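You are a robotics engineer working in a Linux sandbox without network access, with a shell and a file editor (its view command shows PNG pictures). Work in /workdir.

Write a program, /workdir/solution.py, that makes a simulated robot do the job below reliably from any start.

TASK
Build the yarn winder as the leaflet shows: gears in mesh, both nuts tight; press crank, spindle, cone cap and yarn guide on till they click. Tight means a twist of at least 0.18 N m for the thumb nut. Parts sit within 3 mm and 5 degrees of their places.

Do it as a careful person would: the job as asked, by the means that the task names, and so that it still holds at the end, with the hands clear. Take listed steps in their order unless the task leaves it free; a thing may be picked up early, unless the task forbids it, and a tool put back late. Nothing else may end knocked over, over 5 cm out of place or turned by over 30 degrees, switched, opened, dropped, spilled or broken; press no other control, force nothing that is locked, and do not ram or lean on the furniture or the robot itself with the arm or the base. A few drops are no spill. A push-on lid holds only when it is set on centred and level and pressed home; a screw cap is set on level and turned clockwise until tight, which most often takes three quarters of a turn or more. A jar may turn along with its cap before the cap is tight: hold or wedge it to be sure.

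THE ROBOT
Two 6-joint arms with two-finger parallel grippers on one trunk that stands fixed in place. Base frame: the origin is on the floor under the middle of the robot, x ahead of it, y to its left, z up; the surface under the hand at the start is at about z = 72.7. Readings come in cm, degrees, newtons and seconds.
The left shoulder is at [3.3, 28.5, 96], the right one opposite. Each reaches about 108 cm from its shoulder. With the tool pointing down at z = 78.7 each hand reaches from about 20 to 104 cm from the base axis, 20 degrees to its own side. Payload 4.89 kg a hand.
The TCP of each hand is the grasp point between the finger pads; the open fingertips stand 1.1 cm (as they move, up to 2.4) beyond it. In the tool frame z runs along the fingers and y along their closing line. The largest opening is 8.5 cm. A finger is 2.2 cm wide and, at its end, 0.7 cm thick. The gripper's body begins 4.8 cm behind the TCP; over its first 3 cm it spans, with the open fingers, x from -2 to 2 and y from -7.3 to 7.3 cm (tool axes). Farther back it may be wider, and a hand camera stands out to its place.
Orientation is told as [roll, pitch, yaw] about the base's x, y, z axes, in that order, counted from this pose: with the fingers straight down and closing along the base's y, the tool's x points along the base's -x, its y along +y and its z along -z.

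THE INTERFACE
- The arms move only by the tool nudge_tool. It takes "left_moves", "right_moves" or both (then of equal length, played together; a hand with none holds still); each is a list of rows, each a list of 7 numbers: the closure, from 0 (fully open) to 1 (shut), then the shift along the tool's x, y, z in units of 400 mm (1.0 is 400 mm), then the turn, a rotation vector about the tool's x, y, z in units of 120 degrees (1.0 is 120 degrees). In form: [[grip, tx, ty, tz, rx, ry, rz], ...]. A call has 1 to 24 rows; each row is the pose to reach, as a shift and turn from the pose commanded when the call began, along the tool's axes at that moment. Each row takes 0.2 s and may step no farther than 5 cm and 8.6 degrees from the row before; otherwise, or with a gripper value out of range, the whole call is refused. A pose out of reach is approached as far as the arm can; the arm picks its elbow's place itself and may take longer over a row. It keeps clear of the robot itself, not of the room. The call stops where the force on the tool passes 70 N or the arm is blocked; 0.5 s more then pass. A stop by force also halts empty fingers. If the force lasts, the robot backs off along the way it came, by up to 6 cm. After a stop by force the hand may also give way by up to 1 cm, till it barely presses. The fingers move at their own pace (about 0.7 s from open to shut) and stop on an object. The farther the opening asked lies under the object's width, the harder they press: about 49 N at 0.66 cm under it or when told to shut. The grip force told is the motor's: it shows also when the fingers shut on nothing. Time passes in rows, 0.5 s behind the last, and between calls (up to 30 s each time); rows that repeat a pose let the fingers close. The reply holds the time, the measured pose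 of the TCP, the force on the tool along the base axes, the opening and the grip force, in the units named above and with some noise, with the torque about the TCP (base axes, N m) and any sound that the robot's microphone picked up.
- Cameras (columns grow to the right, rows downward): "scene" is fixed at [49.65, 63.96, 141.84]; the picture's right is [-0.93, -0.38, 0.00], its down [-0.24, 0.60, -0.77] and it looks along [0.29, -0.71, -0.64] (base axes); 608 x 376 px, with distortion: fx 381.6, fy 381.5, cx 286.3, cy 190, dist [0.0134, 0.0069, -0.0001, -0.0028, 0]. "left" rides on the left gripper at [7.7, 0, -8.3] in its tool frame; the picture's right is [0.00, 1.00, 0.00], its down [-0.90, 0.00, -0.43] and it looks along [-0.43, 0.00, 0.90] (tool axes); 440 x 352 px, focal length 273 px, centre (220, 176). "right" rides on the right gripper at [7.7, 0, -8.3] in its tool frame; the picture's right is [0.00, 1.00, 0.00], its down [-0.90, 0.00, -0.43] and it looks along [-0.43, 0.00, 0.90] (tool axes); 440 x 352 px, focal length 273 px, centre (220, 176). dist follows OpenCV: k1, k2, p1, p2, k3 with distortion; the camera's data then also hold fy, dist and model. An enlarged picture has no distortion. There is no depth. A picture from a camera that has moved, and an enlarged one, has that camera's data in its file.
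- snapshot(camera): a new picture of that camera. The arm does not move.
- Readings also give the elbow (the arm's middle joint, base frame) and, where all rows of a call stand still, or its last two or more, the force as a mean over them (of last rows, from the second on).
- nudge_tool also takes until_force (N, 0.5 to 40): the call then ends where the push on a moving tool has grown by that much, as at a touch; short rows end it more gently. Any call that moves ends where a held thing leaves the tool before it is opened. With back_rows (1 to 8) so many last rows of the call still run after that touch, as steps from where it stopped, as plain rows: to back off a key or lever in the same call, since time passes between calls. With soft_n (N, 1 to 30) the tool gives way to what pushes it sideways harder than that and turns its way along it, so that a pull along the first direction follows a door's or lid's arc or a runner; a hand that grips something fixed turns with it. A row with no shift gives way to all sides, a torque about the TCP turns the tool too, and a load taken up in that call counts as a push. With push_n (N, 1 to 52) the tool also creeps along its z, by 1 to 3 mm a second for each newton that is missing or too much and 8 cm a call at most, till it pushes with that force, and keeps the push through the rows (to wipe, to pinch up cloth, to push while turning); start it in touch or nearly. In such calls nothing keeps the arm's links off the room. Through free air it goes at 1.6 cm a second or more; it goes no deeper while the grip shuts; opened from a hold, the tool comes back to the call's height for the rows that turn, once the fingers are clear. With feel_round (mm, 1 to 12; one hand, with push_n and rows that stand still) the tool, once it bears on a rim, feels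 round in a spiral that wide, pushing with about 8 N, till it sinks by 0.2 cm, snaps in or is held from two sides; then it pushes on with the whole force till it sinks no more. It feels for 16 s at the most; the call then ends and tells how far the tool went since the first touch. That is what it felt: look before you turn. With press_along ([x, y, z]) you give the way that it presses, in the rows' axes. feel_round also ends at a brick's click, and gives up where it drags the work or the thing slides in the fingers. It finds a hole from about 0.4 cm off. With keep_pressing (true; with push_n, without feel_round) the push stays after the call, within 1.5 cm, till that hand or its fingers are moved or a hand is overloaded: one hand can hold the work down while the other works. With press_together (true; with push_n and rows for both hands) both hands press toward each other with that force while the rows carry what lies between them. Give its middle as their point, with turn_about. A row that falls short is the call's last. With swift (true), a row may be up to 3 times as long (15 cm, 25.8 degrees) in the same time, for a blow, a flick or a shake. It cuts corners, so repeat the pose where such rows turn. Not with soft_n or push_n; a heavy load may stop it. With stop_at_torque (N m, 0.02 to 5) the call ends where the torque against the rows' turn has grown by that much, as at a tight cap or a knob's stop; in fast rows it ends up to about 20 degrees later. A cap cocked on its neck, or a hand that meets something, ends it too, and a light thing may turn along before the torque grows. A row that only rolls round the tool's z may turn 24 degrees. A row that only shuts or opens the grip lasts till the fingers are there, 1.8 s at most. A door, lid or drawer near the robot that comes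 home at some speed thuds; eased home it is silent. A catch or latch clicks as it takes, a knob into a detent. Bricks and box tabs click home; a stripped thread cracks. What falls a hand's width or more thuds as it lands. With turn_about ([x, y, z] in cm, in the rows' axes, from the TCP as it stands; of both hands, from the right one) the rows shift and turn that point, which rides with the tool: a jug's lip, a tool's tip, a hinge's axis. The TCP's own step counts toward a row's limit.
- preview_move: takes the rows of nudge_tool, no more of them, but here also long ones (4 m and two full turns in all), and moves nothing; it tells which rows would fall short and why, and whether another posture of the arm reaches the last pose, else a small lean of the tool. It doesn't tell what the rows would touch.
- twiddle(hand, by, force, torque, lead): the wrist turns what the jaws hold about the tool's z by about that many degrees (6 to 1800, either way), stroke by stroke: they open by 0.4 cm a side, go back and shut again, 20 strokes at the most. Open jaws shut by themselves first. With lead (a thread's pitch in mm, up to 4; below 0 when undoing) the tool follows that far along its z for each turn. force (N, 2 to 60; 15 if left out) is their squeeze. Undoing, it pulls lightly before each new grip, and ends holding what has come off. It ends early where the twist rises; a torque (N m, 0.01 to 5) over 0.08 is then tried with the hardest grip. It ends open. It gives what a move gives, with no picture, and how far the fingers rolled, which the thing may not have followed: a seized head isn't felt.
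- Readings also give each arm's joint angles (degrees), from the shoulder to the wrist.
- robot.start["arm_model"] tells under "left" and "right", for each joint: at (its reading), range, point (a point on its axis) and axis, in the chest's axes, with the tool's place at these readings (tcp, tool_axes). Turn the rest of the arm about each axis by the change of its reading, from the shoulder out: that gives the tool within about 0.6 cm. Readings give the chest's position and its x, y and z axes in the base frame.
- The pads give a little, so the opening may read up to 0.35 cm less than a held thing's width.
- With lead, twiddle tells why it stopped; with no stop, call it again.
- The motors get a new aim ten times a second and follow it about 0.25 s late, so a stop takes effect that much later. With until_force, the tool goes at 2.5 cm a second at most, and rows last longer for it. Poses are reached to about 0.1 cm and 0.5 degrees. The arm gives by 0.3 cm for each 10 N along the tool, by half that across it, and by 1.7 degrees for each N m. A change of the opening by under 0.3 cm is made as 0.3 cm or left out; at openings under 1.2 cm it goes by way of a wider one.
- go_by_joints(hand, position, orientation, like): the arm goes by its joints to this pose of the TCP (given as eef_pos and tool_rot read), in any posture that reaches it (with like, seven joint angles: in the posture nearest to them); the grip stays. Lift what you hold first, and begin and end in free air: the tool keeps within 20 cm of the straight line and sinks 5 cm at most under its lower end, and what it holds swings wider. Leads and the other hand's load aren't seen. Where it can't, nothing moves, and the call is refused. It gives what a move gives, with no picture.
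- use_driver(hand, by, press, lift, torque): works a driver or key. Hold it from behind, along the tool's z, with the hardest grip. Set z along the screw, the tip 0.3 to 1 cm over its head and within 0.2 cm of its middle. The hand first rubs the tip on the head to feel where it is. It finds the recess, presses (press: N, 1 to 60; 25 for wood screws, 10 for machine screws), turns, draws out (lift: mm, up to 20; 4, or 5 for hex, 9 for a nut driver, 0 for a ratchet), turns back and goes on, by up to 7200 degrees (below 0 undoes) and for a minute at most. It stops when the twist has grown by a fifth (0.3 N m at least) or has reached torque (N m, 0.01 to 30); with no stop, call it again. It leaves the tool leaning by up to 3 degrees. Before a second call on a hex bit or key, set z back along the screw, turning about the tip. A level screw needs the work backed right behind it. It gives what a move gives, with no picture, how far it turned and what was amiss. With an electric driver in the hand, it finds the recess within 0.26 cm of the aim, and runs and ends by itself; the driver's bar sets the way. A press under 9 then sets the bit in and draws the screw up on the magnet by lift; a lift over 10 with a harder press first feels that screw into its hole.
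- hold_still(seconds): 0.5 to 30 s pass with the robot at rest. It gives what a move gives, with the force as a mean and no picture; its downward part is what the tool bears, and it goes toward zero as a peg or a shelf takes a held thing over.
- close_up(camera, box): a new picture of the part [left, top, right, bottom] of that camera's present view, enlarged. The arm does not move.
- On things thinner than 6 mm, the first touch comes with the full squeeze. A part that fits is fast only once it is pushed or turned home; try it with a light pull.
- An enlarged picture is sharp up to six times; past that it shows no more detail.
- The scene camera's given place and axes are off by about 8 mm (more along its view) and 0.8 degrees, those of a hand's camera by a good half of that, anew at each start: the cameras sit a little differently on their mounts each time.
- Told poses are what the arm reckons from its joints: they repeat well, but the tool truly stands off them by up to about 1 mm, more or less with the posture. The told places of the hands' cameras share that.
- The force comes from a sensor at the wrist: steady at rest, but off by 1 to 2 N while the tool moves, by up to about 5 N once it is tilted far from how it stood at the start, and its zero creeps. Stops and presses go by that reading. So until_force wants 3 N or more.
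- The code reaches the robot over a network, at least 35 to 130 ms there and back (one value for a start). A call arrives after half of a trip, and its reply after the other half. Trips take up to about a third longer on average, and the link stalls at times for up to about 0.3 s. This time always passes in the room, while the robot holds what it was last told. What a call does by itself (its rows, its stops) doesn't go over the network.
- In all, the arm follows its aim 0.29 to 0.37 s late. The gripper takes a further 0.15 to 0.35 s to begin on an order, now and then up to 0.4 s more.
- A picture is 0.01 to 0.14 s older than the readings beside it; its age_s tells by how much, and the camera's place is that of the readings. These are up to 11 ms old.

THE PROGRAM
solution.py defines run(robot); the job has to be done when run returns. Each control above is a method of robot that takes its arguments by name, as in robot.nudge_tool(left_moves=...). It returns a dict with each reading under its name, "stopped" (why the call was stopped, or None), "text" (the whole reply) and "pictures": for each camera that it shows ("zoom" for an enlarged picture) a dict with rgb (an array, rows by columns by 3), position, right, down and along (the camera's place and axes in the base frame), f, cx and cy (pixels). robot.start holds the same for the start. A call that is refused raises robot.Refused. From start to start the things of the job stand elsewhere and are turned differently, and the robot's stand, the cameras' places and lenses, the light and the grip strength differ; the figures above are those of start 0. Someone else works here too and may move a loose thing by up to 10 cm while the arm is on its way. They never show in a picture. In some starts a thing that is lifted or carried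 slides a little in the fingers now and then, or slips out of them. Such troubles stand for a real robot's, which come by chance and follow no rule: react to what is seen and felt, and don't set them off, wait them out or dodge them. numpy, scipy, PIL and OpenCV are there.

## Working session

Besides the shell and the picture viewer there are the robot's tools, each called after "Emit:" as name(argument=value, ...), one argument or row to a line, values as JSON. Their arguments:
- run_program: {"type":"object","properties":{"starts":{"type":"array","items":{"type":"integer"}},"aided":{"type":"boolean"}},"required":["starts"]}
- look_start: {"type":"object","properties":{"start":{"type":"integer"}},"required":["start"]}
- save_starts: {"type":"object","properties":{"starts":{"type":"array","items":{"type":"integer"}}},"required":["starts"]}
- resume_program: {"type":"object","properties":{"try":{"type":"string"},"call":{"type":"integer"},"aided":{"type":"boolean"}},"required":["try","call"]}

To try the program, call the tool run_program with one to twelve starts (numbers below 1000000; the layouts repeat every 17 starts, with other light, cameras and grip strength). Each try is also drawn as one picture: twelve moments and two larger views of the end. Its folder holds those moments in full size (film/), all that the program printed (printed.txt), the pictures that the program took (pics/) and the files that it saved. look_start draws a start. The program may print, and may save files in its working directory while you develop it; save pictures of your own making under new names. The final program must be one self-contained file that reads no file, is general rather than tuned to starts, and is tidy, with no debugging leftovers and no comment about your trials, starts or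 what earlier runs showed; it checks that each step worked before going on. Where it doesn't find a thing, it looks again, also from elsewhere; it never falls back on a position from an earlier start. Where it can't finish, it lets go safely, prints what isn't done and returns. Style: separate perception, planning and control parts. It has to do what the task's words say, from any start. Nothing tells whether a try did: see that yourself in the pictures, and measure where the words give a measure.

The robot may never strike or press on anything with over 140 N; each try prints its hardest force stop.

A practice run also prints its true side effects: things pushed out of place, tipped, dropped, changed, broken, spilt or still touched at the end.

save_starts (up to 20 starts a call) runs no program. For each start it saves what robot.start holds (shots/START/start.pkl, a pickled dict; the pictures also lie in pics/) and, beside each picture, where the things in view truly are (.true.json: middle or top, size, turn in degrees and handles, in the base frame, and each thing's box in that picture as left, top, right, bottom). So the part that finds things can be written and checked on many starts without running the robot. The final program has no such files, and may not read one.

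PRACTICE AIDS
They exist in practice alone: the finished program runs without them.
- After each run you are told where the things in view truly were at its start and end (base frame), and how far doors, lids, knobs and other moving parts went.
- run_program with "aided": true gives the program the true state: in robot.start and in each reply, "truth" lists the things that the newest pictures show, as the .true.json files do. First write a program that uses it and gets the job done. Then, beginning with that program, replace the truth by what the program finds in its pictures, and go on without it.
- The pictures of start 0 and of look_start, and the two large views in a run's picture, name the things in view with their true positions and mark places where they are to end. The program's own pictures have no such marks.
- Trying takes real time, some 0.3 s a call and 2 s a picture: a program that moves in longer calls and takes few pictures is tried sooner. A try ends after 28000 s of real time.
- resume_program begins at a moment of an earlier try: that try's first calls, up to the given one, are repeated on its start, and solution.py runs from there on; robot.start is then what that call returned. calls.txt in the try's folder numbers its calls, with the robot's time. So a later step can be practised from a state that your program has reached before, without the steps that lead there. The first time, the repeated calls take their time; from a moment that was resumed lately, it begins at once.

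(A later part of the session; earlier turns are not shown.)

Emit:
run_program(
  starts=[200,201,202,203,204,205,206,207,208,209,210,211],
)

```text
start 200: the program ran to its end; ended at 1304 s after 757 calls; force stops 0; side effects: none; picture: runs/028_start200/film.png
truly, at the start (base frame, cm): large gear middle [80.8, 23.9, 76.8], turned -111.0 degrees; idler gear middle [67.6, 32.8, 75.0], turned -64.0 degrees; small gear middle [62.7, 12.8, 76.8], turned -112.0 degrees; spacer sleeve middle [88.5, 19.9, 75.0], turned 84.0 degrees; spacer sleeve middle [92.4, 16.8, 75.0], turned 173.0 degrees; bridge plate middle [89.3, -9.3, 75.7], turned -99.0 degrees; yarn cone middle [65.2, -37.8, 77.5], turned 133.0 degrees; thumb nut middle [66.9, -18.7, 74.8], turned 141.0 degrees; thumb nut middle [77.9, -27.6, 74.8], turned -159.0 degrees; crank middle [65.4, -1.2, 75.4], turned 43.0 degrees; cone spindle middle [69.4, -28.4, 76.0], turned 125.0 degrees; cone cap middle [56.7, -43.3, 74.9], turned 96.0 degrees; yarn guide middle [83.8, -41.9, 81.3], turned -99.0 degrees; winder base middle [78.0, -7.6, 77.4], turned -99.0 degrees; green project board middle [76.5, -7.3, 74.5], turned -99.0 degrees
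truly, at the end (base frame, cm): large gear middle [78.9, -1.7, 79.1], turned -124.0 degrees; idler gear middle [78.0, -7.4, 77.3], turned -29.0 degrees; small gear middle [77.4, -11.1, 79.1], turned -127.0 degrees; spacer sleeve middle [76.7, -15.2, 77.3], turned -13.0 degrees; spacer sleeve middle [79.7, 3.8, 77.3], turned 124.0 degrees; bridge plate middle [78.3, -5.7, 78.6], turned -99.0 degrees; yarn cone middle [77.4, -11.1, 86.5], turned 155.0 degrees; thumb nut middle [79.8, 3.8, 79.7], turned 170.0 degrees; thumb nut middle [76.8, -15.3, 79.7], turned -164.0 degrees; crank middle [79.3, 0.3, 83.0], turned -101.0 degrees; cone spindle middle [77.4, -11.1, 86.0], turned 85.0 degrees; cone cap middle [77.4, -11.1, 90.8], turned -123.0 degrees; yarn guide middle [76.2, -19.2, 82.0], turned -98.0 degrees; catnip tin middle [72.8, 49.4, 75.2], turned -99.0 degrees; pate can middle [71.4, 40.5, 74.9], turned -99.0 degrees
The large gear is on.
The idler gear is on.
The small gear is on.
The spacer sleeve is on.
Trying again, as the fingers have not got the part.
Trying again, as the spacer sleeve is not where it was seen.
The spacer sleeve is on.
The bridge plate is on.
The thumb nut is on.
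The thumb nut is on.
The crank is on.
The spindle is on.
The yarn cone is on.
Trying again, as the cone cap has left the fingers.
The cone cap is on.
The yarn guide is on.

start 201: the program ran to its end; ended at 1152 s after 685 calls; force stops 0; side effects: none; picture: runs/028_start201/film.png
truly, at the start (base frame, cm): large gear middle [91.5, 31.2, 75.6], turned 125.0 degrees; idler gear middle [67.1, 18.8, 73.8], turned 94.0 degrees; small gear middle [61.7, 3.7, 75.6], turned -8.0 degrees; spacer sleeve middle [67.8, 12.2, 73.8], turned 131.0 degrees; spacer sleeve middle [65.2, 25.1, 73.8], turned -53.0 degrees; bridge plate middle [90.2, -4.2, 74.5], turned -94.0 degrees; yarn cone middle [78.7, -41.5, 76.3], turned -74.0 degrees; thumb nut middle [65.0, -24.8, 73.6], turned -61.0 degrees; thumb nut middle [61.1, -4.8, 73.6], turned -34.0 degrees; crank middle [84.0, 16.0, 74.3], turned 8.0 degrees; cone spindle middle [76.7, -26.0, 74.8], turned 46.0 degrees; cone cap middle [60.5, -43.8, 72.8], turned 79.0 degrees; yarn guide middle [87.6, -37.1, 80.1], turned -94.0 degrees; pate can middle [67.9, 43.8, 73.7], turned -94.0 degrees; winder base middle [78.7, -3.5, 76.2], turned -94.0 degrees; green project board middle [77.2, -3.4, 73.3], turned -94.0 degrees
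truly, at the end (base frame, cm): large gear middle [79.0, 2.5, 77.9], turned 99.0 degrees; idler gear middle [78.6, -3.3, 76.1], turned 55.0 degrees; spacer sleeve middle [78.1, -11.2, 76.1], turned -139.0 degrees; bridge plate middle [78.8, -1.6, 77.4], turned -93.0 degrees; yarn cone middle [78.5, -7.1, 85.4], turned -56.0 degrees; thumb nut middle [78.1, -11.3, 78.5], turned -32.0 degrees; thumb nut middle [79.4, 8.0, 78.5], turned -23.0 degrees; crank middle [79.2, 4.5, 81.9], turned -94.0 degrees; cone spindle middle [78.4, -7.1, 84.9], turned -90.0 degrees; cone cap middle [78.4, -7.1, 89.7], turned 112.0 degrees; yarn guide middle [77.9, -15.3, 80.8], turned -94.0 degrees; catnip tin middle [68.5, 52.8, 74.0], turned -94.0 degrees; pate can middle [67.9, 43.8, 73.7], turned -94.0 degrees
truly, parts that move: small brown carton right bottom flap turns from 90 (shut) to 0 (open) degrees: -0 at the start, -0 to -0 on the way, -0 at the end
The large gear is on.
The idler gear is on.
The small gear is on.
The spacer sleeve is on.
The spacer sleeve is on.
The bridge plate is on.
The thumb nut is on.
The thumb nut is on.
The crank is on.
The spindle is on.
Trying again, as the yarn cone is not where it was seen.
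The yarn cone is on.
The cone cap is on.
The yarn guide is on.

start 202: the program ran to its end; ended at 1299 s after 762 calls; force stops 0; side effects: none; picture: runs/028_start202/film.png
truly, at the start (base frame, cm): large gear middle [53.7, 32.2, 77.3], turned -5.0 degrees; idler gear middle [72.8, 48.1, 75.5], turned -148.0 degrees; small gear middle [56.5, 23.3, 77.3], turned -171.0 degrees; spacer sleeve middle [79.8, 48.0, 75.6], turned 96.0 degrees; spacer sleeve middle [59.3, 13.6, 75.6], turned -2.0 degrees; bridge plate middle [87.3, 15.5, 76.3], turned -76.0 degrees; yarn cone middle [86.8, -17.0, 78.1], turned -156.0 degrees; thumb nut middle [69.7, -8.6, 75.4], turned -76.0 degrees; thumb nut middle [61.0, 8.8, 75.4], turned -179.0 degrees; crank middle [73.8, 35.2, 76.0], turned 112.0 degrees; cone spindle middle [77.4, -7.5, 76.5], turned 49.0 degrees; cone cap middle [70.0, -25.7, 75.5], turned -126.0 degrees; yarn guide middle [95.0, -16.6, 81.8], turned -76.0 degrees; address label middle [73.9, 64.7, 81.5], turned -76.0 degrees; toy fish middle [61.1, 56.8, 75.1], turned 9.0 degrees; pate can middle [51.2, 54.3, 75.5], turned -76.0 degrees
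truly, at the end (base frame, cm): large gear middle [74.6, 18.5, 79.6], turned -21.0 degrees; idler gear middle [76.1, 12.8, 77.8], turned 134.0 degrees; small gear middle [77.0, 9.2, 79.6], turned 164.0 degrees; bridge plate middle [75.7, 14.4, 79.2], turned -76.0 degrees; yarn cone middle [77.0, 9.2, 87.1], turned -137.0 degrees; thumb nut middle [78.0, 5.1, 80.3], turned -127.0 degrees; thumb nut middle [73.3, 23.8, 80.3], turned 152.0 degrees; crank middle [74.1, 20.3, 83.6], turned -75.0 degrees; cone spindle middle [77.0, 9.2, 86.6], turned 125.0 degrees; cone cap middle [77.0, 9.2, 91.4], turned -107.0 degrees; yarn guide middle [79.1, 1.2, 82.5], turned -75.0 degrees; pate can middle [51.2, 54.3, 75.5], turned -76.0 degrees; catnip tin middle [49.0, 63.0, 75.8], turned -76.0 degrees; toy fish middle [61.1, 56.8, 75.1], turned 9.0 degrees; treat box middle [59.0, 65.6, 75.6], turned -73.0 degrees; address label middle [73.9, 64.7, 81.5], turned -76.0 degrees
The large gear is on.
The idler gear is on.
The small gear is on.
The spacer sleeve is on.
The spacer sleeve is on.
The bridge plate is on.
The thumb nut is on.
Trying again, as the thumb nut has left the fingers.
The thumb nut is on.
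Trying again, as the crank has left the fingers.
The crank is on.
The spindle is on.
The yarn cone is on.
The cone cap is on.
The yarn guide is on.

start 203: the program ran to its end; ended at 1211 s after 723 calls; force stops 0; side effects: none; picture: runs/028_start203/film.png
truly, at the start (base frame, cm): large gear middle [70.0, 11.2, 75.8], turned 168.0 degrees; idler gear middle [69.7, 24.3, 74.0], turned -18.0 degrees; small gear middle [69.1, -7.0, 75.8], turned 135.0 degrees; spacer sleeve middle [92.0, 11.8, 74.0], turned -94.0 degrees; spacer sleeve middle [66.2, 0.8, 74.0], turned 78.0 degrees; bridge plate middle [94.2, -8.3, 74.7], turned -89.0 degrees; yarn cone middle [85.0, -38.6, 76.5], turned 9.0 degrees; thumb nut middle [71.1, -15.8, 73.8], turned 48.0 degrees; thumb nut middle [90.2, -30.3, 73.8], turned -39.0 degrees; crank middle [101.3, 19.0, 73.9], turned 22.0 degrees; cone spindle middle [73.3, -23.9, 75.0], turned 13.0 degrees; cone cap middle [82.6, -53.2, 73.0], turned -94.0 degrees; yarn guide middle [94.1, -41.3, 80.3], turned -89.0 degrees; pate can middle [68.3, 37.9, 73.9], turned -89.0 degrees; toy fish middle [78.5, 38.0, 73.5], turned -4.0 degrees; catnip tin middle [68.2, 46.9, 74.2], turned -89.0 degrees
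truly, at the end (base frame, cm): large gear middle [82.6, -2.4, 78.1], turned 155.0 degrees; idler gear middle [82.7, -8.2, 76.3], turned 21.0 degrees; small gear middle [82.7, -12.0, 78.1], turned 120.0 degrees; spacer sleeve middle [82.6, 3.2, 76.3], turned -164.0 degrees; bridge plate middle [82.7, -6.6, 77.6], turned -89.0 degrees; yarn cone middle [82.7, -12.0, 85.5], turned 30.0 degrees; thumb nut middle [82.6, 3.1, 78.7], turned 48.0 degrees; thumb nut middle [82.8, -16.2, 78.7], turned -8.0 degrees; crank middle [82.6, -0.4, 82.0], turned -88.0 degrees; cone spindle middle [82.7, -12.0, 85.0], turned -118.0 degrees; cone cap middle [82.7, -12.0, 89.8], turned -76.0 degrees; yarn guide middle [82.9, -20.1, 81.0], turned -90.0 degrees; catnip tin middle [68.2, 46.9, 74.2], turned -89.0 degrees; pate can middle [68.3, 37.9, 73.9], turned -89.0 degrees; small brown carton back bottom flap middle [70.6, 65.4, 73.5], turned to 0.0 degrees (shut 90.0, open 0.0)
truly, parts that move: small brown carton back bottom flap turns from 90 (shut) to 0 (open) degrees: 0 at the start, 0 to 0 on the way, 0 at the end
The large gear is on.
The idler gear is on.
The small gear is on.
The spacer sleeve is on.
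The spacer sleeve is on.
The bridge plate is on.
The thumb nut is on.
The thumb nut is on.
The crank is on.
The spindle is on.
The yarn cone is on.
The cone cap is on.
The yarn guide is on.

start 204: the program ran to its end; ended at 1057 s after 662 calls; force stops 0; side effects: none; picture: runs/028_start204/film.png
truly, at the start (base frame, cm): large gear middle [80.8, 21.3, 75.9], turned -136.0 degrees; idler gear middle [68.3, 32.0, 74.1], turned 164.0 degrees; small gear middle [60.8, 16.5, 75.9], turned 48.0 degrees; spacer sleeve middle [90.9, 25.4, 74.1], turned -48.0 degrees; spacer sleeve middle [91.1, 21.5, 74.1], turned 34.0 degrees; bridge plate middle [87.5, -7.6, 74.8], turned -94.0 degrees; yarn cone middle [86.1, -45.7, 76.6], turned -21.0 degrees; thumb nut middle [64.3, -13.8, 73.9], turned -32.0 degrees; thumb nut middle [61.4, -3.4, 73.9], turned 51.0 degrees; crank middle [69.4, 17.1, 74.6], turned -103.0 degrees; cone spindle middle [70.2, -29.8, 75.1], turned -137.0 degrees; cone cap middle [75.9, -42.0, 74.0], turned 144.0 degrees; yarn guide middle [84.6, -40.5, 80.4], turned -94.0 degrees; winder base middle [76.0, -6.8, 76.5], turned -94.0 degrees; green project board middle [74.5, -6.7, 73.6], turned -94.0 degrees; pate can middle [65.5, 40.6, 74.0], turned -94.0 degrees
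truly, at the end (base frame, cm): large gear middle [76.4, -0.8, 78.2], turned -158.0 degrees; idler gear middle [76.0, -6.6, 76.4], turned 76.0 degrees; small gear middle [75.7, -10.4, 78.2], turned 26.0 degrees; spacer sleeve middle [75.4, -14.6, 76.4], turned -137.0 degrees; spacer sleeve middle [76.8, 4.6, 76.4], turned 5.0 degrees; bridge plate middle [76.1, -4.9, 77.7], turned -94.0 degrees; yarn cone middle [75.7, -10.4, 85.7], turned 14.0 degrees; thumb nut middle [75.4, -14.6, 78.8], turned -7.0 degrees; thumb nut middle [76.8, 4.7, 78.8], turned 46.0 degrees; crank middle [76.6, 1.2, 82.2], turned -94.0 degrees; cone spindle middle [75.7, -10.4, 85.2], turned 115.0 degrees; cone cap middle [75.7, -10.4, 90.0], turned 173.0 degrees; yarn guide middle [75.2, -18.6, 81.1], turned -96.0 degrees; catnip tin middle [66.1, 49.6, 74.3], turned -94.0 degrees; pate can middle [65.5, 40.6, 74.0], turned -94.0 degrees; small brown carton right bottom flap middle [70.3, 64.8, 73.0], turned to -0.0 degrees (shut 90.0, open 0.0)
truly, parts that move: small brown carton back bottom flap turns from 90 (shut) to 0 (open) degrees: 0 at the start, 0 to 0 on the way, 0 at the end; small brown carton right bottom flap turns from 90 (shut) to 0 (open) degrees: -0 at the start, -0 to -0 on the way, -0 at the end
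The large gear is on.
Trying again, as the idler gear has left the fingers.
The idler gear is on.
The small gear is on.
The spacer sleeve is on.
The spacer sleeve is on.
The bridge plate is on.
The thumb nut is on.
The thumb nut is on.
The crank is on.
The spindle is on.
The yarn cone is on.
The cone cap is on.
The yarn guide is on.

start 205: the program ran to its end; ended at 1528 s after 978 calls; force stops 0; side effects: none; picture: runs/028_start205/film.png
truly, at the start (base frame, cm): large gear middle [68.3, 41.0, 76.0], turned 7.0 degrees; idler gear middle [62.0, 9.4, 74.2], turned 50.0 degrees; small gear middle [60.2, 22.0, 76.0], turned -134.0 degrees; spacer sleeve middle [92.5, 44.8, 73.3], turned 99.0 degrees; spacer sleeve middle [66.0, 51.9, 73.6], turned 167.0 degrees; bridge plate middle [89.0, 12.3, 75.0], turned -84.0 degrees; yarn cone middle [82.5, -24.6, 76.8], turned 105.0 degrees; thumb nut middle [69.2, -12.1, 74.1], turned -11.0 degrees; thumb nut middle [59.8, -1.8, 74.1], turned -89.0 degrees; crank middle [79.8, 42.8, 74.7], turned -102.0 degrees; cone spindle middle [77.0, -7.8, 76.1], turned 111.0 degrees; cone cap middle [66.4, -20.4, 74.2], turned 84.0 degrees; yarn guide middle [92.0, -20.5, 80.5], turned -84.0 degrees; pate can middle [59.0, 55.9, 74.2], turned -84.0 degrees; catnip tin middle [58.0, 64.9, 74.5], turned -84.0 degrees; toy fish middle [69.1, 57.0, 73.8], turned 1.0 degrees
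truly, at the end (base frame, cm): large gear middle [76.9, 17.1, 78.3], turned -20.0 degrees; idler gear middle [77.5, 11.3, 76.5], turned -14.0 degrees; small gear middle [78.0, 7.5, 78.3], turned -143.0 degrees; spacer sleeve middle [76.4, 22.5, 76.6], turned 8.0 degrees; spacer sleeve middle [78.4, 3.3, 76.6], turned 156.0 degrees; bridge plate middle [77.4, 13.0, 77.8], turned -84.0 degrees; yarn cone middle [78.0, 7.5, 85.8], turned 127.0 degrees; thumb nut middle [76.4, 22.6, 78.9], turned -78.0 degrees; crank middle [76.8, 19.0, 82.3], turned -85.0 degrees; cone spindle middle [78.0, 7.5, 85.3], turned -114.0 degrees; cone cap middle [78.0, 7.5, 90.1], turned 101.0 degrees; yarn guide middle [78.9, -0.6, 81.2], turned -84.0 degrees; pate can middle [59.0, 55.9, 74.2], turned -84.0 degrees; toy fish middle [69.1, 57.0, 73.8], turned 1.0 degrees
The large gear is on.
The idler gear is on.
The small gear is on.
Trying again, as no grasp brings the spacer sleeve to its place.
The spacer sleeve is on.
The spacer sleeve is on.
The bridge plate is on.
The thumb nut is on.
The thumb nut is on.
The crank is on.
The spindle is on.
The yarn cone is on.
The cone cap is on.
The yarn guide is on.

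start 206: the program ran to its end; ended at 1154 s after 709 calls; force stops 0; side effects: none; picture: runs/028_start206/film.png
truly, at the start (base frame, cm): large gear middle [67.5, -26.8, 76.2], turned 85.0 degrees; idler gear middle [85.3, -1.5, 74.4], turned 79.0 degrees; small gear middle [92.8, -11.3, 76.2], turned -148.0 degrees; spacer sleeve middle [64.9, -15.7, 74.4], turned 31.0 degrees; spacer sleeve middle [70.5, -2.8, 74.4], turned 177.0 degrees; bridge plate middle [92.6, -32.8, 75.1], turned -104.0 degrees; yarn cone middle [91.5, -69.9, 76.0], turned -47.0 degrees; thumb nut middle [69.0, -38.0, 74.2], turned -124.0 degrees; thumb nut middle [81.7, -55.6, 74.2], turned 89.0 degrees; crank middle [95.2, -3.9, 74.8], turned -25.0 degrees; cone spindle middle [74.1, -53.1, 75.4], turned -91.0 degrees; cone cap middle [58.6, -60.9, 74.3], turned 57.0 degrees; yarn guide middle [84.1, -64.7, 80.7], turned -104.0 degrees; winder base middle [81.4, -30.0, 76.8], turned -104.0 degrees; green project board middle [80.0, -29.6, 73.9], turned -104.0 degrees
truly, at the end (base frame, cm): large gear middle [82.8, -24.2, 78.5], turned 89.0 degrees; idler gear middle [81.4, -29.8, 76.7], turned 127.0 degrees; small gear middle [80.5, -33.5, 78.5], turned -163.0 degrees; spacer sleeve middle [84.2, -18.9, 76.7], turned 71.0 degrees; spacer sleeve middle [79.5, -37.6, 76.7], turned -136.0 degrees; bridge plate middle [81.8, -28.3, 78.0], turned -104.0 degrees; yarn cone middle [80.5, -33.6, 85.9], turned -29.0 degrees; thumb nut middle [84.2, -18.9, 79.1], turned -86.0 degrees; thumb nut middle [79.5, -37.6, 79.1], turned 68.0 degrees; crank middle [83.2, -22.3, 82.4], turned -102.0 degrees; cone spindle middle [80.5, -33.5, 85.4], turned -175.0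 degrees; cone cap middle [80.5, -33.5, 90.2], turned 85.0 degrees; yarn guide middle [78.6, -41.5, 81.4], turned -104.0 degrees
The large gear is on.
The idler gear is on.
Trying again, as the small gear has left the fingers.
The small gear is on.
The spacer sleeve is on.
The spacer sleeve is on.
The bridge plate is on.
The thumb nut is on.
Trying again, as no grasp brings the thumb nut to its place.
The thumb nut is on.
The crank is on.
The spindle is on.
The yarn cone is on.
The cone cap is on.
The yarn guide is on.

start 207: the program ran to its end; ended at 1256 s after 749 calls; force stops 0; side effects: none; picture: runs/028_start207/film.png
truly, at the start (base frame, cm): large gear middle [57.5, 42.5, 76.4], turned 179.0 degrees; idler gear middle [76.8, 63.1, 74.6], turned -163.0 degrees; small gear middle [88.9, 45.5, 76.4], turned -132.0 degrees; spacer sleeve middle [67.3, 52.8, 74.6], turned 47.0 degrees; spacer sleeve middle [78.0, 48.1, 74.6], turned -29.0 degrees; bridge plate middle [90.1, 25.3, 75.3], turned -80.0 degrees; yarn cone middle [70.3, -12.0, 77.1], turned 130.0 degrees; thumb nut middle [69.5, 14.3, 74.4], turned 31.0 degrees; thumb nut middle [61.1, 12.4, 74.4], turned -108.0 degrees; crank middle [69.1, 61.2, 74.7], turned -63.0 degrees; cone spindle middle [78.2, 0.8, 75.6], turned 118.0 degrees; cone cap middle [82.6, -20.7, 73.6], turned 53.0 degrees; yarn guide middle [95.7, -7.2, 80.9], turned -80.0 degrees; pate can middle [56.7, 66.4, 74.5], turned -80.0 degrees; toy fish middle [66.7, 68.3, 74.1], turned 5.0 degrees; catnip tin middle [55.1, 75.3, 74.8], turned -80.0 degrees
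truly, at the end (base frame, cm): large gear middle [77.7, 29.1, 78.7], turned 165.0 degrees; idler gear middle [78.8, 23.4, 76.9], turned -149.0 degrees; small gear middle [79.5, 19.6, 78.7], turned -139.0 degrees; spacer sleeve middle [80.2, 15.6, 76.9], turned -43.0 degrees; spacer sleeve middle [76.8, 34.5, 76.9], turned -115.0 degrees; bridge plate middle [78.6, 25.0, 78.2], turned -80.0 degrees; yarn cone middle [79.6, 19.6, 86.2], turned 163.0 degrees; thumb nut middle [76.8, 34.5, 79.3], turned 35.0 degrees; crank middle [77.4, 31.0, 82.7], turned -79.0 degrees; cone spindle middle [79.5, 19.6, 85.7], turned -93.0 degrees; cone cap middle [79.5, 19.6, 90.5], turned -175.0 degrees; yarn guide middle [81.0, 11.6, 81.6], turned -77.0 degrees; pate can middle [56.7, 66.4, 74.5], turned -80.0 degrees; catnip tin middle [55.1, 75.3, 74.8], turned -80.0 degrees; toy fish middle [66.7, 68.3, 74.1], turned 5.0 degrees; treat box middle [65.2, 77.1, 74.6], turned -77.0 degrees
Trying again, as the fingers have not got the part.
The large gear is on.
The idler gear is on.
The small gear is on.
The spacer sleeve is on.
The spacer sleeve is on.
The bridge plate is on.
The thumb nut is on.
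The thumb nut is on.
The crank is on.
The spindle is on.
The yarn cone is on.
The cone cap is on.
The yarn guide is on.

start 208: the program ran to its end; ended at 1143 s after 701 calls; force stops 0; side effects: none; picture: runs/028_start208/film.png
truly, at the start (base frame, cm): large gear middle [76.2, 17.6, 77.0], turned 10.0 degrees; idler gear middle [97.2, 28.9, 75.2], turned -4.0 degrees; small gear middle [84.0, 36.2, 76.3], turned -14.0 degrees; spacer sleeve middle [94.8, 6.1, 75.2], turned -118.0 degrees; spacer sleeve middle [69.3, 8.7, 75.2], turned 121.0 degrees; bridge plate middle [92.6, -8.5, 75.9], turned -97.0 degrees; yarn cone middle [72.9, -48.3, 77.3], turned -26.0 degrees; thumb nut middle [70.1, -25.9, 75.0], turned -160.0 degrees; thumb nut middle [63.5, -2.5, 75.0], turned 129.0 degrees; crank middle [66.6, 23.6, 75.6], turned -128.0 degrees; cone spindle middle [77.6, -27.8, 79.4], turned -97.0 degrees; cone cap middle [59.1, -44.2, 75.1], turned -63.0 degrees; yarn guide middle [88.1, -41.2, 81.5], turned -97.0 degrees; winder base middle [81.2, -7.1, 77.6], turned -97.0 degrees; green project board middle [79.7, -6.9, 74.7], turned -97.0 degrees; pate can middle [73.1, 40.8, 75.1], turned -97.0 degrees
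truly, at the end (base frame, cm): large gear middle [81.9, -1.2, 79.3], turned -7.0 degrees; idler gear middle [81.3, -6.9, 77.5], turned -107.0 degrees; small gear middle [80.9, -10.7, 79.3], turned -126.0 degrees; bridge plate middle [81.5, -5.4, 78.8], turned -97.0 degrees; yarn cone middle [80.9, -10.7, 86.7], turned 14.0 degrees; thumb nut middle [82.6, 4.3, 79.9], turned 131.0 degrees; crank middle [82.1, 0.8, 83.2], turned -96.0 degrees; cone spindle middle [80.9, -10.7, 86.2], turned -86.0 degrees; cone cap middle [80.9, -10.7, 91.0], turned -40.0 degrees; yarn guide middle [79.9, -18.8, 82.2], turned -96.0 degrees; catnip tin middle [74.2, 49.7, 75.4], turned -97.0 degrees; pate can middle [73.1, 40.8, 75.1], turned -97.0 degrees
The large gear is on.
Trying again, as the idler gear has left the fingers.
The idler gear is on.
The small gear is on.
The spacer sleeve is on.
The spacer sleeve is on.
The bridge plate is on.
The thumb nut is on.
The thumb nut is on.
Trying again, as the crank has left the fingers.
The crank is on.
The spindle is on.
The yarn cone is on.
The cone cap is on.
The yarn guide is on.

start 209: the program ran to its end; ended at 1280 s after 736 calls; force stops 0; side effects: none; picture: runs/028_start209/film.png
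truly, at the start (base frame, cm): large gear middle [56.7, 4.2, 76.9], turned -118.0 degrees; idler gear middle [57.6, 21.2, 75.1], turned -34.0 degrees; small gear middle [71.4, 21.4, 76.9], turned 179.0 degrees; spacer sleeve middle [59.9, 13.3, 75.2], turned -94.0 degrees; spacer sleeve middle [86.3, 18.3, 75.2], turned 136.0 degrees; bridge plate middle [82.5, 3.8, 75.9], turned -92.0 degrees; yarn cone middle [71.6, -30.5, 77.7], turned 19.0 degrees; thumb nut middle [57.9, -9.3, 75.0], turned -107.0 degrees; thumb nut middle [82.8, -13.3, 75.0], turned 71.0 degrees; crank middle [81.7, 42.3, 75.4], turned -82.0 degrees; cone spindle middle [64.5, -18.3, 76.1], turned -113.0 degrees; cone cap middle [57.0, -32.9, 75.1], turned -124.0 degrees; yarn guide middle [80.9, -29.2, 81.4], turned -92.0 degrees; winder base middle [71.0, 4.2, 77.6], turned -92.0 degrees; green project board middle [69.5, 4.2, 74.6], turned -92.0 degrees; pate can middle [58.6, 51.1, 75.1], turned -92.0 degrees
truly, at the end (base frame, cm): large gear middle [71.1, 10.2, 79.2], turned -107.0 degrees; idler gear middle [70.9, 4.4, 77.4], turned -81.0 degrees; small gear middle [70.8, 0.6, 79.2], turned 179.0 degrees; spacer sleeve middle [70.7, -3.6, 77.5], turned 46.0 degrees; bridge plate middle [71.0, 6.1, 78.8], turned -92.0 degrees; yarn cone middle [70.9, 0.6, 86.7], turned 46.0 degrees; thumb nut middle [71.3, 15.7, 79.8], turned -14.0 degrees; thumb nut middle [70.7, -3.6, 79.9], turned 101.0 degrees; crank middle [71.1, 12.1, 83.2], turned -91.0 degrees; cone spindle middle [70.8, 0.6, 86.2], turned 126.0 degrees; cone cap middle [70.8, 0.6, 91.0], turned -88.0 degrees; yarn guide middle [70.6, -7.6, 82.1], turned -93.0 degrees; pate can middle [58.6, 51.1, 75.1], turned -92.0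 degrees; catnip tin middle [58.9, 60.1, 75.4], turned -92.0 degrees; toy fish middle [68.8, 50.8, 74.7], turned -7.0 degrees; treat box middle [69.2, 59.8, 75.2], turned -89.0 degrees
The large gear is on.
The idler gear is on.
The small gear is on.
The spacer sleeve is on.
The spacer sleeve is on.
The bridge plate is on.
Trying again, as the thumb nut has left the fingers.
The thumb nut is on.
The thumb nut is on.
The crank is on.
The spindle is on.
The yarn cone is on.
The cone cap is on.
The yarn guide is on.

start 210: the program ran to its end; ended at 1325 s after 789 calls; force stops 0; side effects: none; picture: runs/028_start210/film.png
truly, at the start (base frame, cm): large gear middle [76.0, 14.6, 76.1], turned 155.0 degrees; idler gear middle [90.9, 19.8, 74.3], turned -176.0 degrees; small gear middle [92.5, 9.8, 76.1], turned -166.0 degrees; spacer sleeve middle [73.0, 34.7, 73.6], turned 170.0 degrees; spacer sleeve middle [67.3, 4.9, 74.4], turned 134.0 degrees; bridge plate middle [90.0, -10.2, 75.1], turned -100.0 degrees; yarn cone middle [66.5, -48.8, 76.4], turned -8.0 degrees; thumb nut middle [64.9, -19.4, 74.2], turned -80.0 degrees; thumb nut middle [85.0, -33.3, 74.2], turned 169.0 degrees; crank middle [102.8, 19.8, 74.4], turned 145.0 degrees; cone spindle middle [63.8, -12.6, 75.4], turned -156.0 degrees; cone cap middle [66.8, -39.4, 74.3], turned 87.0 degrees; yarn guide middle [83.7, -42.5, 80.6], turned -100.0 degrees; pate can middle [73.2, 40.1, 74.3], turned -100.0 degrees; winder base middle [78.7, -8.1, 76.8], turned -100.0 degrees; green project board middle [77.2, -7.8, 73.8], turned -100.0 degrees
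truly, at the end (base frame, cm): large gear middle [79.7, -2.2, 78.4], turned 144.0 degrees; idler gear middle [78.7, -7.9, 76.6], turned 129.0 degrees; small gear middle [78.0, -11.7, 78.4], turned 171.0 degrees; spacer sleeve middle [77.3, -15.8, 76.7], turned -143.0 degrees; bridge plate middle [79.0, -6.2, 78.0], turned -100.0 degrees; yarn cone middle [78.0, -11.7, 85.9], turned 32.0 degrees; thumb nut middle [80.7, 3.2, 79.1], turned -150.0 degrees; thumb nut middle [77.3, -15.8, 79.1], turned 158.0 degrees; crank middle [80.0, -0.3, 82.4], turned -100.0 degrees; cone spindle middle [78.0, -11.7, 85.4], turned 115.0 degrees; cone cap middle [78.0, -11.7, 90.2], turned 107.0 degrees; yarn guide middle [76.6, -19.7, 81.3], turned -100.0 degrees; pate can middle [73.2, 40.1, 74.3], turned -100.0 degrees
The large gear is on.
The idler gear is on.
Trying again, as the small gear is not where it was seen.
The small gear is on.
The spacer sleeve is on.
Trying again, as no grasp brings the spacer sleeve to its place.
The spacer sleeve is on.
The bridge plate is on.
Trying again, as the thumb nut has left the fingers.
The thumb nut is on.
The thumb nut is on.
The crank is on.
The spindle is on.
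The yarn cone is on.
The cone cap is on.
The yarn guide is on.

start 211: the program ran to its end; ended at 1040 s after 630 calls; force stops 0; side effects: none; picture: runs/028_start211/film.png
truly, at the start (base frame, cm): large gear middle [86.5, 29.5, 76.2], turned -156.0 degrees; idler gear middle [72.3, 22.4, 74.4], turned -180.0 degrees; small gear middle [87.4, 12.2, 76.2], turned -42.0 degrees; spacer sleeve middle [63.3, -7.4, 74.5], turned -105.0 degrees; spacer sleeve middle [70.1, 14.8, 74.5], turned 156.0 degrees; bridge plate middle [83.2, -3.8, 75.2], turned -93.0 degrees; yarn cone middle [59.6, -40.5, 77.0], turned 151.0 degrees; thumb nut middle [59.6, -23.4, 74.3], turned 25.0 degrees; thumb nut middle [52.5, -4.6, 74.3], turned 122.0 degrees; crank middle [58.2, 12.0, 74.9], turned 48.0 degrees; cone spindle middle [69.5, -24.1, 78.7], turned -93.0 degrees; cone cap middle [74.2, -42.4, 74.4], turned 146.0 degrees; yarn guide middle [80.9, -36.8, 80.8], turned -93.0 degrees; winder base middle [71.7, -3.2, 76.9], turned -93.0 degrees; green project board middle [70.2, -3.1, 73.9], turned -93.0 degrees; pate can middle [60.3, 44.0, 74.4], turned -93.0 degrees
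truly, at the end (base frame, cm): large gear middle [72.0, 2.8, 78.5], turned -180.0 degrees; idler gear middle [71.7, -3.0, 76.7], turned -146.0 degrees; small gear middle [71.5, -6.8, 78.5], turned -63.0 degrees; spacer sleeve middle [71.3, -11.1, 76.8], turned -34.0 degrees; spacer sleeve middle [72.3, 8.2, 76.8], turned 156.0 degrees; bridge plate middle [71.8, -1.4, 78.1], turned -93.0 degrees; yarn cone middle [71.6, -6.9, 86.0], turned 177.0 degrees; thumb nut middle [72.3, 8.3, 79.2], turned 127.0 degrees; crank middle [72.1, 4.7, 82.5], turned -93.0 degrees; cone spindle middle [71.5, -6.8, 85.5], turned -85.0 degrees; yarn guide middle [71.1, -15.0, 81.5], turned -91.0 degrees; treat box middle [71.1, 52.4, 74.5], turned -90.0 degrees; toy fish middle [70.5, 43.4, 74.0], turned -8.0 degrees
The large gear is on.
The idler gear is on.
The small gear is on.
The spacer sleeve is on.
The spacer sleeve is on.
The bridge plate is on.
The thumb nut is on.
The thumb nut is on.
The crank is on.
The spindle is on.
The yarn cone is on.
The cone cap is on.
The yarn guide is on.
```

```bash
cd /workdir && md5sum solution.py && wc -l solution.py && ls runs | tail -15 && ls runs/028_start211 && ls runs/028_start211/pics | tail -8 && cat runs/028_start211/printed.txt | tail -40
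```

```text
1992aee88ad0c33c6c549118dc235ef5  solution.py
2340 solution.py
027_start69
027_start70
027_start71
028_start200
028_start201
028_start202
028_start203
028_start204
028_start205
028_start206
028_start207
028_start208
028_start209
028_start210
028_start211
calls.txt
film
film.png
pics
printed.txt
solution.py
668_zoom.json
668_zoom.png
672_zoom.json
672_zoom.png
683_zoom.json
683_zoom.png
684_zoom.json
684_zoom.png
The large gear is on.
The idler gear is on.
The small gear is on.
The spacer sleeve is on.
The spacer sleeve is on.
The bridge plate is on.
The thumb nut is on.
The thumb nut is on.
The crank is on.
The spindle is on.
The yarn cone is on.
The cone cap is on.
The yarn guide is on.
```

Emit:
run_program(
  starts=[212,213,214,215,216],
)

```text
start 212: the program ran to its end; ended at 1363 s after 766 calls; force stops 0; side effects: none; picture: runs/029_start212/film.png
truly, at the start (base frame, cm): large gear middle [65.3, 26.7, 75.9], turned 61.0 degrees; idler gear middle [59.1, 13.3, 74.1], turned 32.0 degrees; small gear middle [83.6, 22.3, 75.9], turned 158.0 degrees; spacer sleeve middle [56.9, 3.0, 74.2], turned 83.0 degrees; spacer sleeve middle [74.4, 15.9, 74.2], turned -163.0 degrees; bridge plate middle [87.1, -9.1, 74.9], turned -93.0 degrees; yarn cone middle [58.2, -46.7, 76.7], turned -136.0 degrees; thumb nut middle [65.4, -22.4, 74.0], turned 76.0 degrees; thumb nut middle [90.5, -37.1, 74.0], turned -55.0 degrees; crank middle [91.9, 19.1, 74.6], turned 89.0 degrees; cone spindle middle [74.1, -27.1, 75.1], turned 164.0 degrees; cone cap middle [55.7, -41.0, 74.1], turned 86.0 degrees; yarn guide middle [85.0, -42.0, 80.4], turned -93.0 degrees; pate can middle [64.0, 38.6, 74.1], turned -93.0 degrees; winder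 base middle [75.6, -8.5, 76.6], turned -93.0 degrees; red shorts middle [89.7, -67.2, 75.7], its own corners (two of the hem, then the upper outer ends) [[85.2, -65.9, 72.5], [85.4, -78.9, 72.5], [95.8, -79.3, 72.9], [99.1, -64.7, 72.6]], the middle of its top edge [91.3, -74.8, 72.5], 18% lying open
truly, at the end (base frame, cm): large gear middle [75.9, -2.3, 78.2], turned 48.0 degrees; idler gear middle [75.6, -8.1, 76.4], turned 76.0 degrees; small gear middle [75.4, -11.9, 78.2], turned 122.0 degrees; spacer sleeve middle [75.3, -16.1, 76.5], turned 136.0 degrees; spacer sleeve middle [76.2, 3.2, 76.5], turned 128.0 degrees; bridge plate middle [75.7, -6.5, 77.8], turned -93.0 degrees; yarn cone middle [75.5, -12.0, 85.7], turned -105.0 degrees; thumb nut middle [76.2, 3.2, 78.9], turned 110.0 degrees; thumb nut middle [75.2, -16.1, 78.9], turned -17.0 degrees; crank middle [75.9, -0.4, 82.2], turned -91.0 degrees; cone spindle middle [75.4, -11.9, 85.2], turned 87.0 degrees; cone cap middle [75.4, -11.9, 90.0], turned 116.0 degrees; yarn guide middle [75.1, -20.1, 81.1], turned -93.0 degrees; catnip tin middle [64.4, 47.6, 74.4], turned -93.0 degrees; pate can middle [64.0, 38.6, 74.1], turned -93.0 degrees; small brown carton right bottom flap middle [68.2, 62.9, 73.0], turned to -0.0 degrees (shut 90.0, open 0.0)
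truly, parts that move: small brown carton back bottom flap turns from 90 (shut) to 0 (open) degrees: 0 at the start, 0 to 0 on the way, 0 at the end; small brown carton right bottom flap turns from 90 (shut) to 0 (open) degrees: -0 at the start, -0 to -0 on the way, -0 at the end
Trying again, as the fingers have not got the part.
Trying again, as the large gear is not where it was seen.
The large gear is on.
The idler gear is on.
The small gear is on.
The spacer sleeve is on.
The spacer sleeve is on.
The bridge plate is on.
The thumb nut is on.
Trying again, as the thumb nut has left the fingers.
Trying again, as the thumb nut has left the fingers.
The thumb nut is on.
The crank is on.
The spindle is on.
The yarn cone is on.
The cone cap is on.
The yarn guide is on.

start 213: the program ran to its end; ended at 1432 s after 788 calls; force stops 0; side effects: none; picture: runs/029_start213/film.png
truly, at the start (base frame, cm): large gear middle [81.1, 16.7, 75.6], turned -27.0 degrees; idler gear middle [78.1, 30.2, 73.8], turned 156.0 degrees; small gear middle [68.5, 3.8, 75.6], turned 1.0 degrees; spacer sleeve middle [71.4, 9.3, 73.9], turned 56.0 degrees; spacer sleeve middle [86.2, 32.3, 73.9], turned 72.0 degrees; bridge plate middle [97.8, -5.2, 74.6], turned -94.0 degrees; yarn cone middle [71.1, -42.2, 76.4], turned -170.0 degrees; thumb nut middle [71.6, -21.4, 73.7], turned 64.0 degrees; thumb nut middle [75.7, -7.7, 73.7], turned -109.0 degrees; crank middle [99.3, 17.6, 74.3], turned -179.0 degrees; cone spindle middle [83.0, -22.8, 74.8], turned -8.0 degrees; cone cap middle [68.6, -34.1, 73.8], turned 35.0 degrees; yarn guide middle [94.9, -38.0, 80.1], turned -94.0 degrees; pate can middle [76.1, 43.2, 73.8], turned -94.0 degrees; green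 project board middle [84.9, -4.2, 73.3], turned -94.0 degrees; winder base middle [86.4, -4.3, 76.3], turned -94.0 degrees
truly, at the end (base frame, cm): large gear middle [86.8, 1.7, 77.9], turned -31.0 degrees; idler gear middle [86.4, -4.1, 76.1], turned 95.0 degrees; small gear middle [86.1, -7.9, 77.9], turned -5.0 degrees; bridge plate middle [86.6, -2.3, 77.5], turned -95.0 degrees; yarn cone middle [86.1, -7.9, 85.4], turned -139.0 degrees; thumb nut middle [85.7, -12.0, 78.6], turned 96.0 degrees; thumb nut middle [87.3, 7.2, 78.6], turned -114.0 degrees; crank middle [87.0, 3.7, 81.9], turned -95.0 degrees; cone spindle middle [86.1, -7.9, 84.9], turned 175.0 degrees; cone cap middle [86.1, -7.9, 89.7], turned 51.0 degrees; yarn guide middle [85.5, -16.0, 80.8], turned -92.0 degrees
The large gear is on.
The idler gear is on.
The small gear is on.
The spacer sleeve is on.
The spacer sleeve is on.
Trying again, as the bridge plate has left the fingers.
The bridge plate is on.
The thumb nut is on.
The thumb nut is on.
Trying again, as the crank has left the fingers.
The crank is on.
The spindle is on.
The yarn cone is on.
The cone cap is on.
The yarn guide is on.

start 214: the program ran to its end; ended at 1076 s after 658 calls; force stops 0; side effects: none; picture: runs/029_start214/film.png
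truly, at the start (base frame, cm): large gear middle [73.2, 19.3, 77.3], turned -160.0 degrees; idler gear middle [59.3, -2.5, 75.5], turned -69.0 degrees; small gear middle [87.2, 14.4, 77.3], turned 131.0 degrees; spacer sleeve middle [65.5, 21.9, 75.6], turned -103.0 degrees; spacer sleeve middle [84.6, 1.0, 75.6], turned -168.0 degrees; bridge plate middle [81.0, -15.6, 76.3], turned -95.0 degrees; yarn cone middle [61.3, -46.2, 78.1], turned -79.0 degrees; thumb nut middle [59.2, -27.7, 75.4], turned -109.0 degrees; thumb nut middle [47.6, -51.9, 75.4], turned -28.0 degrees; crank middle [55.4, 7.3, 76.0], turned 80.0 degrees; cone spindle middle [66.1, -35.6, 76.6], turned 141.0 degrees; cone cap middle [54.6, -52.0, 75.5], turned -60.0 degrees; yarn guide middle [77.8, -48.5, 81.8], turned -95.0 degrees; pate can middle [59.7, 32.9, 75.5], turned -95.0 degrees; toy fish middle [69.9, 32.0, 75.1], turned -10.0 degrees; address label middle [84.5, 35.3, 81.5], turned -95.0 degrees
truly, at the end (base frame, cm): large gear middle [70.1, -8.7, 79.6], turned 175.0 degrees; idler gear middle [69.6, -14.5, 77.8], turned -125.0 degrees; small gear middle [69.3, -18.3, 79.6], turned 85.0 degrees; spacer sleeve middle [68.9, -22.4, 77.9], turned -72.0 degrees; spacer sleeve middle [70.6, -3.2, 77.9], turned 122.0 degrees; bridge plate middle [69.8, -12.8, 79.2], turned -95.0 degrees; yarn cone middle [69.3, -18.3, 87.1], turned -46.0 degrees; thumb nut middle [70.6, -3.2, 80.3], turned -81.0 degrees; thumb nut middle [68.9, -22.4, 80.3], turned -38.0 degrees; crank middle [70.2, -6.8, 83.6], turned -94.0 degrees; cone spindle middle [69.3, -18.3, 86.6], turned 90.0 degrees; treat box middle [70.7, 41.0, 75.6], turned -92.0 degrees; toy fish middle [69.9, 32.0, 75.1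], turned -10.0 degrees
truly, parts that move: small brown carton back bottom flap turns from 90 (shut) to 0 (open) degrees: 0 at the start, 0 to 0 on the way, 0 at the end; small brown carton right bottom flap turns from 90 (shut) to 0 (open) degrees: -0 at the start, -0 to -0 on the way, -0 at the end
The large gear is on.
The idler gear is on.
The small gear is on.
The spacer sleeve is on.
The spacer sleeve is on.
The bridge plate is on.
The thumb nut is on.
The thumb nut is on.
The crank is on.
The spindle is on.
The yarn cone is on.
Trying again, as no grasp brings the cone cap to its place.
The cone cap is on.
The yarn guide is on.

start 215: the program ran to its end; ended at 1246 s after 687 calls; force stops 0; side effects: none; picture: runs/029_start215/film.png
truly, at the start (base frame, cm): large gear middle [64.2, 41.8, 76.4], turned -179.0 degrees; idler gear middle [62.4, 9.7, 74.6], turned -167.0 degrees; small gear middle [84.3, 30.4, 76.4], turned 102.0 degrees; spacer sleeve middle [63.3, 25.7, 74.7], turned 136.0 degrees; spacer sleeve middle [69.4, 28.3, 74.7], turned -39.0 degrees; bridge plate middle [90.8, 4.7, 75.4], turned -88.0 degrees; yarn cone middle [89.1, -33.9, 77.2], turned -178.0 degrees; thumb nut middle [66.2, -2.9, 74.5], turned -63.0 degrees; thumb nut middle [62.0, -21.8, 74.5], turned 30.0 degrees; crank middle [92.0, 35.5, 75.1], turned 154.0 degrees; cone spindle middle [71.9, -13.6, 75.7], turned 158.0 degrees; cone cap middle [101.1, -31.8, 73.7], turned -75.0 degrees; yarn guide middle [91.3, -28.3, 80.9], turned -88.0 degrees; pate can middle [64.1, 50.5, 74.6], turned -88.0 degrees; toy fish middle [74.3, 50.8, 74.2], turned -3.0 degrees; address label middle [88.4, 55.7, 80.6], turned -88.0 degrees
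truly, at the end (base frame, cm): large gear middle [79.1, 10.4, 78.7], turned 156.0 degrees; idler gear middle [79.3, 4.6, 76.9], turned 142.0 degrees; small gear middle [79.4, 0.8, 78.7], turned 61.0 degrees; spacer sleeve middle [79.5, -3.4, 77.0], turned 66.0 degrees; spacer sleeve middle [79.0, 15.8, 77.0], turned -129.0 degrees; bridge plate middle [79.2, 6.2, 78.3], turned -88.0 degrees; yarn cone middle [79.4, 0.7, 86.2], turned -154.0 degrees; thumb nut middle [78.9, 15.9, 79.4], turned -52.0 degrees; thumb nut middle [79.5, -3.4, 79.4], turned 53.0 degrees; crank middle [79.0, 12.3, 82.7], turned -88.0 degrees; cone spindle middle [79.4, 0.8, 85.7], turned -104.0 degrees; cone cap middle [79.4, 0.8, 90.5], turned -163.0 degrees; yarn guide middle [79.7, -7.4, 81.7], turned -89.0 degrees; pate can middle [64.1, 50.5, 74.6], turned -88.0 degrees; catnip tin middle [63.8, 59.5, 74.9], turned -88.0 degrees; toy fish middle [74.3, 50.8, 74.2], turned -3.0 degrees
The large gear is on.
The idler gear is on.
The small gear is on.
The spacer sleeve is on.
The spacer sleeve is on.
The bridge plate is on.
The thumb nut is on.
The thumb nut is on.
The crank is on.
The spindle is on.
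The yarn cone is on.
The cone cap is on.
The yarn guide is on.

start 216: the program ran to its end; ended at 1225 s after 702 calls; force stops 0; side effects: none; picture: runs/029_start216/film.png
truly, at the start (base frame, cm): large gear middle [55.6, -12.1, 76.7], turned 70.0 degrees; idler gear middle [60.6, 26.4, 74.9], turned 33.0 degrees; small gear middle [83.0, 13.7, 76.7], turned -21.0 degrees; spacer sleeve middle [57.6, 18.2, 75.0], turned 112.0 degrees; spacer sleeve middle [57.6, 0.8, 75.0], turned 153.0 degrees; bridge plate middle [79.6, -11.0, 75.7], turned -95.0 degrees; yarn cone middle [76.1, -50.1, 77.5], turned -42.0 degrees; thumb nut middle [59.2, -26.7, 74.8], turned 70.0 degrees; thumb nut middle [76.4, -38.0, 74.8], turned -179.0 degrees; crank middle [84.3, 24.0, 75.4], turned -95.0 degrees; cone spindle middle [65.2, -30.7, 79.2], turned -95.0 degrees; cone cap middle [48.5, -42.4, 74.9], turned -38.0 degrees; yarn guide middle [76.1, -43.8, 81.2], turned -95.0 degrees; toy fish middle [68.7, 36.7, 74.5], turned -10.0 degrees; pate can middle [58.6, 37.7, 74.9], turned -95.0 degrees; address label middle [83.4, 39.9, 80.9], turned -95.0 degrees
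truly, at the end (base frame, cm): large gear middle [68.7, -4.0, 79.0], turned 74.0 degrees; idler gear middle [68.2, -9.7, 77.2], turned -66.0 degrees; small gear middle [67.8, -13.5, 79.0], turned -35.0 degrees; spacer sleeve middle [67.4, -17.7, 77.3], turned 143.0 degrees; bridge plate middle [68.4, -8.1, 78.6], turned -95.0 degrees; yarn cone middle [67.7, -13.5, 86.5], turned -12.0 degrees; thumb nut middle [69.2, 1.5, 79.7], turned 102.0 degrees; thumb nut middle [67.4, -17.7, 79.7], turned -166.0 degrees; crank middle [68.9, -2.0, 83.0], turned -96.0 degrees; cone spindle middle [67.8, -13.5, 86.0], turned -88.0 degrees; cone cap middle [67.8, -13.5, 90.8], turned -2.0 degrees; yarn guide middle [67.1, -21.7, 82.0], turned -96.0 degrees; catnip tin middle [59.4, 46.6, 75.2], turned -95.0 degrees; pate can middle [58.6, 37.7, 74.9], turned -95.0 degrees; small brown carton right bottom flap middle [63.8, 61.8, 73.8], turned to -0.0 degrees (shut 90.0, open 0.0); small brown carton back bottom flap middle [63.7, 64.8, 74.5], turned to 0.0 degrees (shut 90.0, open 0.0)
truly, parts that move: small brown carton right bottom flap turns from 90 (shut) to 0 (open) degrees: -0 at the start, -0 to -0 on the way, -0 at the end; small brown carton back bottom flap turns from 90 (shut) to 0 (open) degrees: 0 at the start, 0 to 0 on the way, 0 at the end
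The large gear is on.
The idler gear is on.
The small gear is on.
The spacer sleeve is on.
The spacer sleeve is on.
The bridge plate is on.
The thumb nut is on.
The thumb nut is on.
The crank is on.
The spindle is on.
The yarn cone is on.
Trying again, as no grasp brings the cone cap to its place.
The cone cap is on.
The yarn guide is on.
```

```bash
cd /workdir && ls runs/029_start214/film; ls runs/029_start214/pics | grep png | tail -14; ls runs/028_start211/pics | grep png | tail -14; cat dev/mont.py
```

```text
00_0s.png
01_35s.png
02_69s.png
03_125s.png
04_178s.png
05_250s.png
06_357s.png
07_497s.png
08_649s.png
09_806s.png
10_943s.png
11_1076s.png
645_zoom.png
653_zoom.png
654_zoom.png
668_zoom.png
672_zoom.png
675_zoom.png
683_zoom.png
684_zoom.png
690_zoom.png
695_zoom.png
696_zoom.png
700_zoom.png
714_zoom.png
715_zoom.png
627_zoom.png
631_zoom.png
634_zoom.png
642_zoom.png
643_zoom.png
650_zoom.png
654_zoom.png
655_zoom.png
659_zoom.png
667_zoom.png
668_zoom.png
672_zoom.png
683_zoom.png
684_zoom.png
import sys
from PIL import Image, ImageDraw
def mont(files,out,cols=4,rot=False,scale=1):
    ims=[Image.open(f).convert('RGB') for f in files]
    if rot: ims=[i.rotate(180) for i in ims]
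    if scale!=1: ims=[i.resize((int(i.width*scale),int(i.height*scale)),Image.LANCZOS) for i in ims]
    w=max(i.width for i in ims);h=max(i.height for i in ims)
    W=Image.new('RGB',(w*min(cols,len(ims)),h*((len(ims)+cols-1)//cols)))
    for k,i in enumerate(ims):
        ImageDraw.Draw(i).text((2,2),files[k].split('/')[-1],fill=(255,0,255))
        W.paste(i,(w*(k%cols),h*(k//cols)))
    W.save(out)
if __name__=='__main__':
    a=sys.argv[1:];cols=4;rot=False;sc=1
    while a[0].startswith('-'):
        o=a.pop(0)
        if o=='-r':rot=True
        if o=='-c':cols=int(a.pop(0))
        if o=='-s':sc=float(a.pop(0))
    mont(a,'/tmp/m.png',cols,rot,sc)
```

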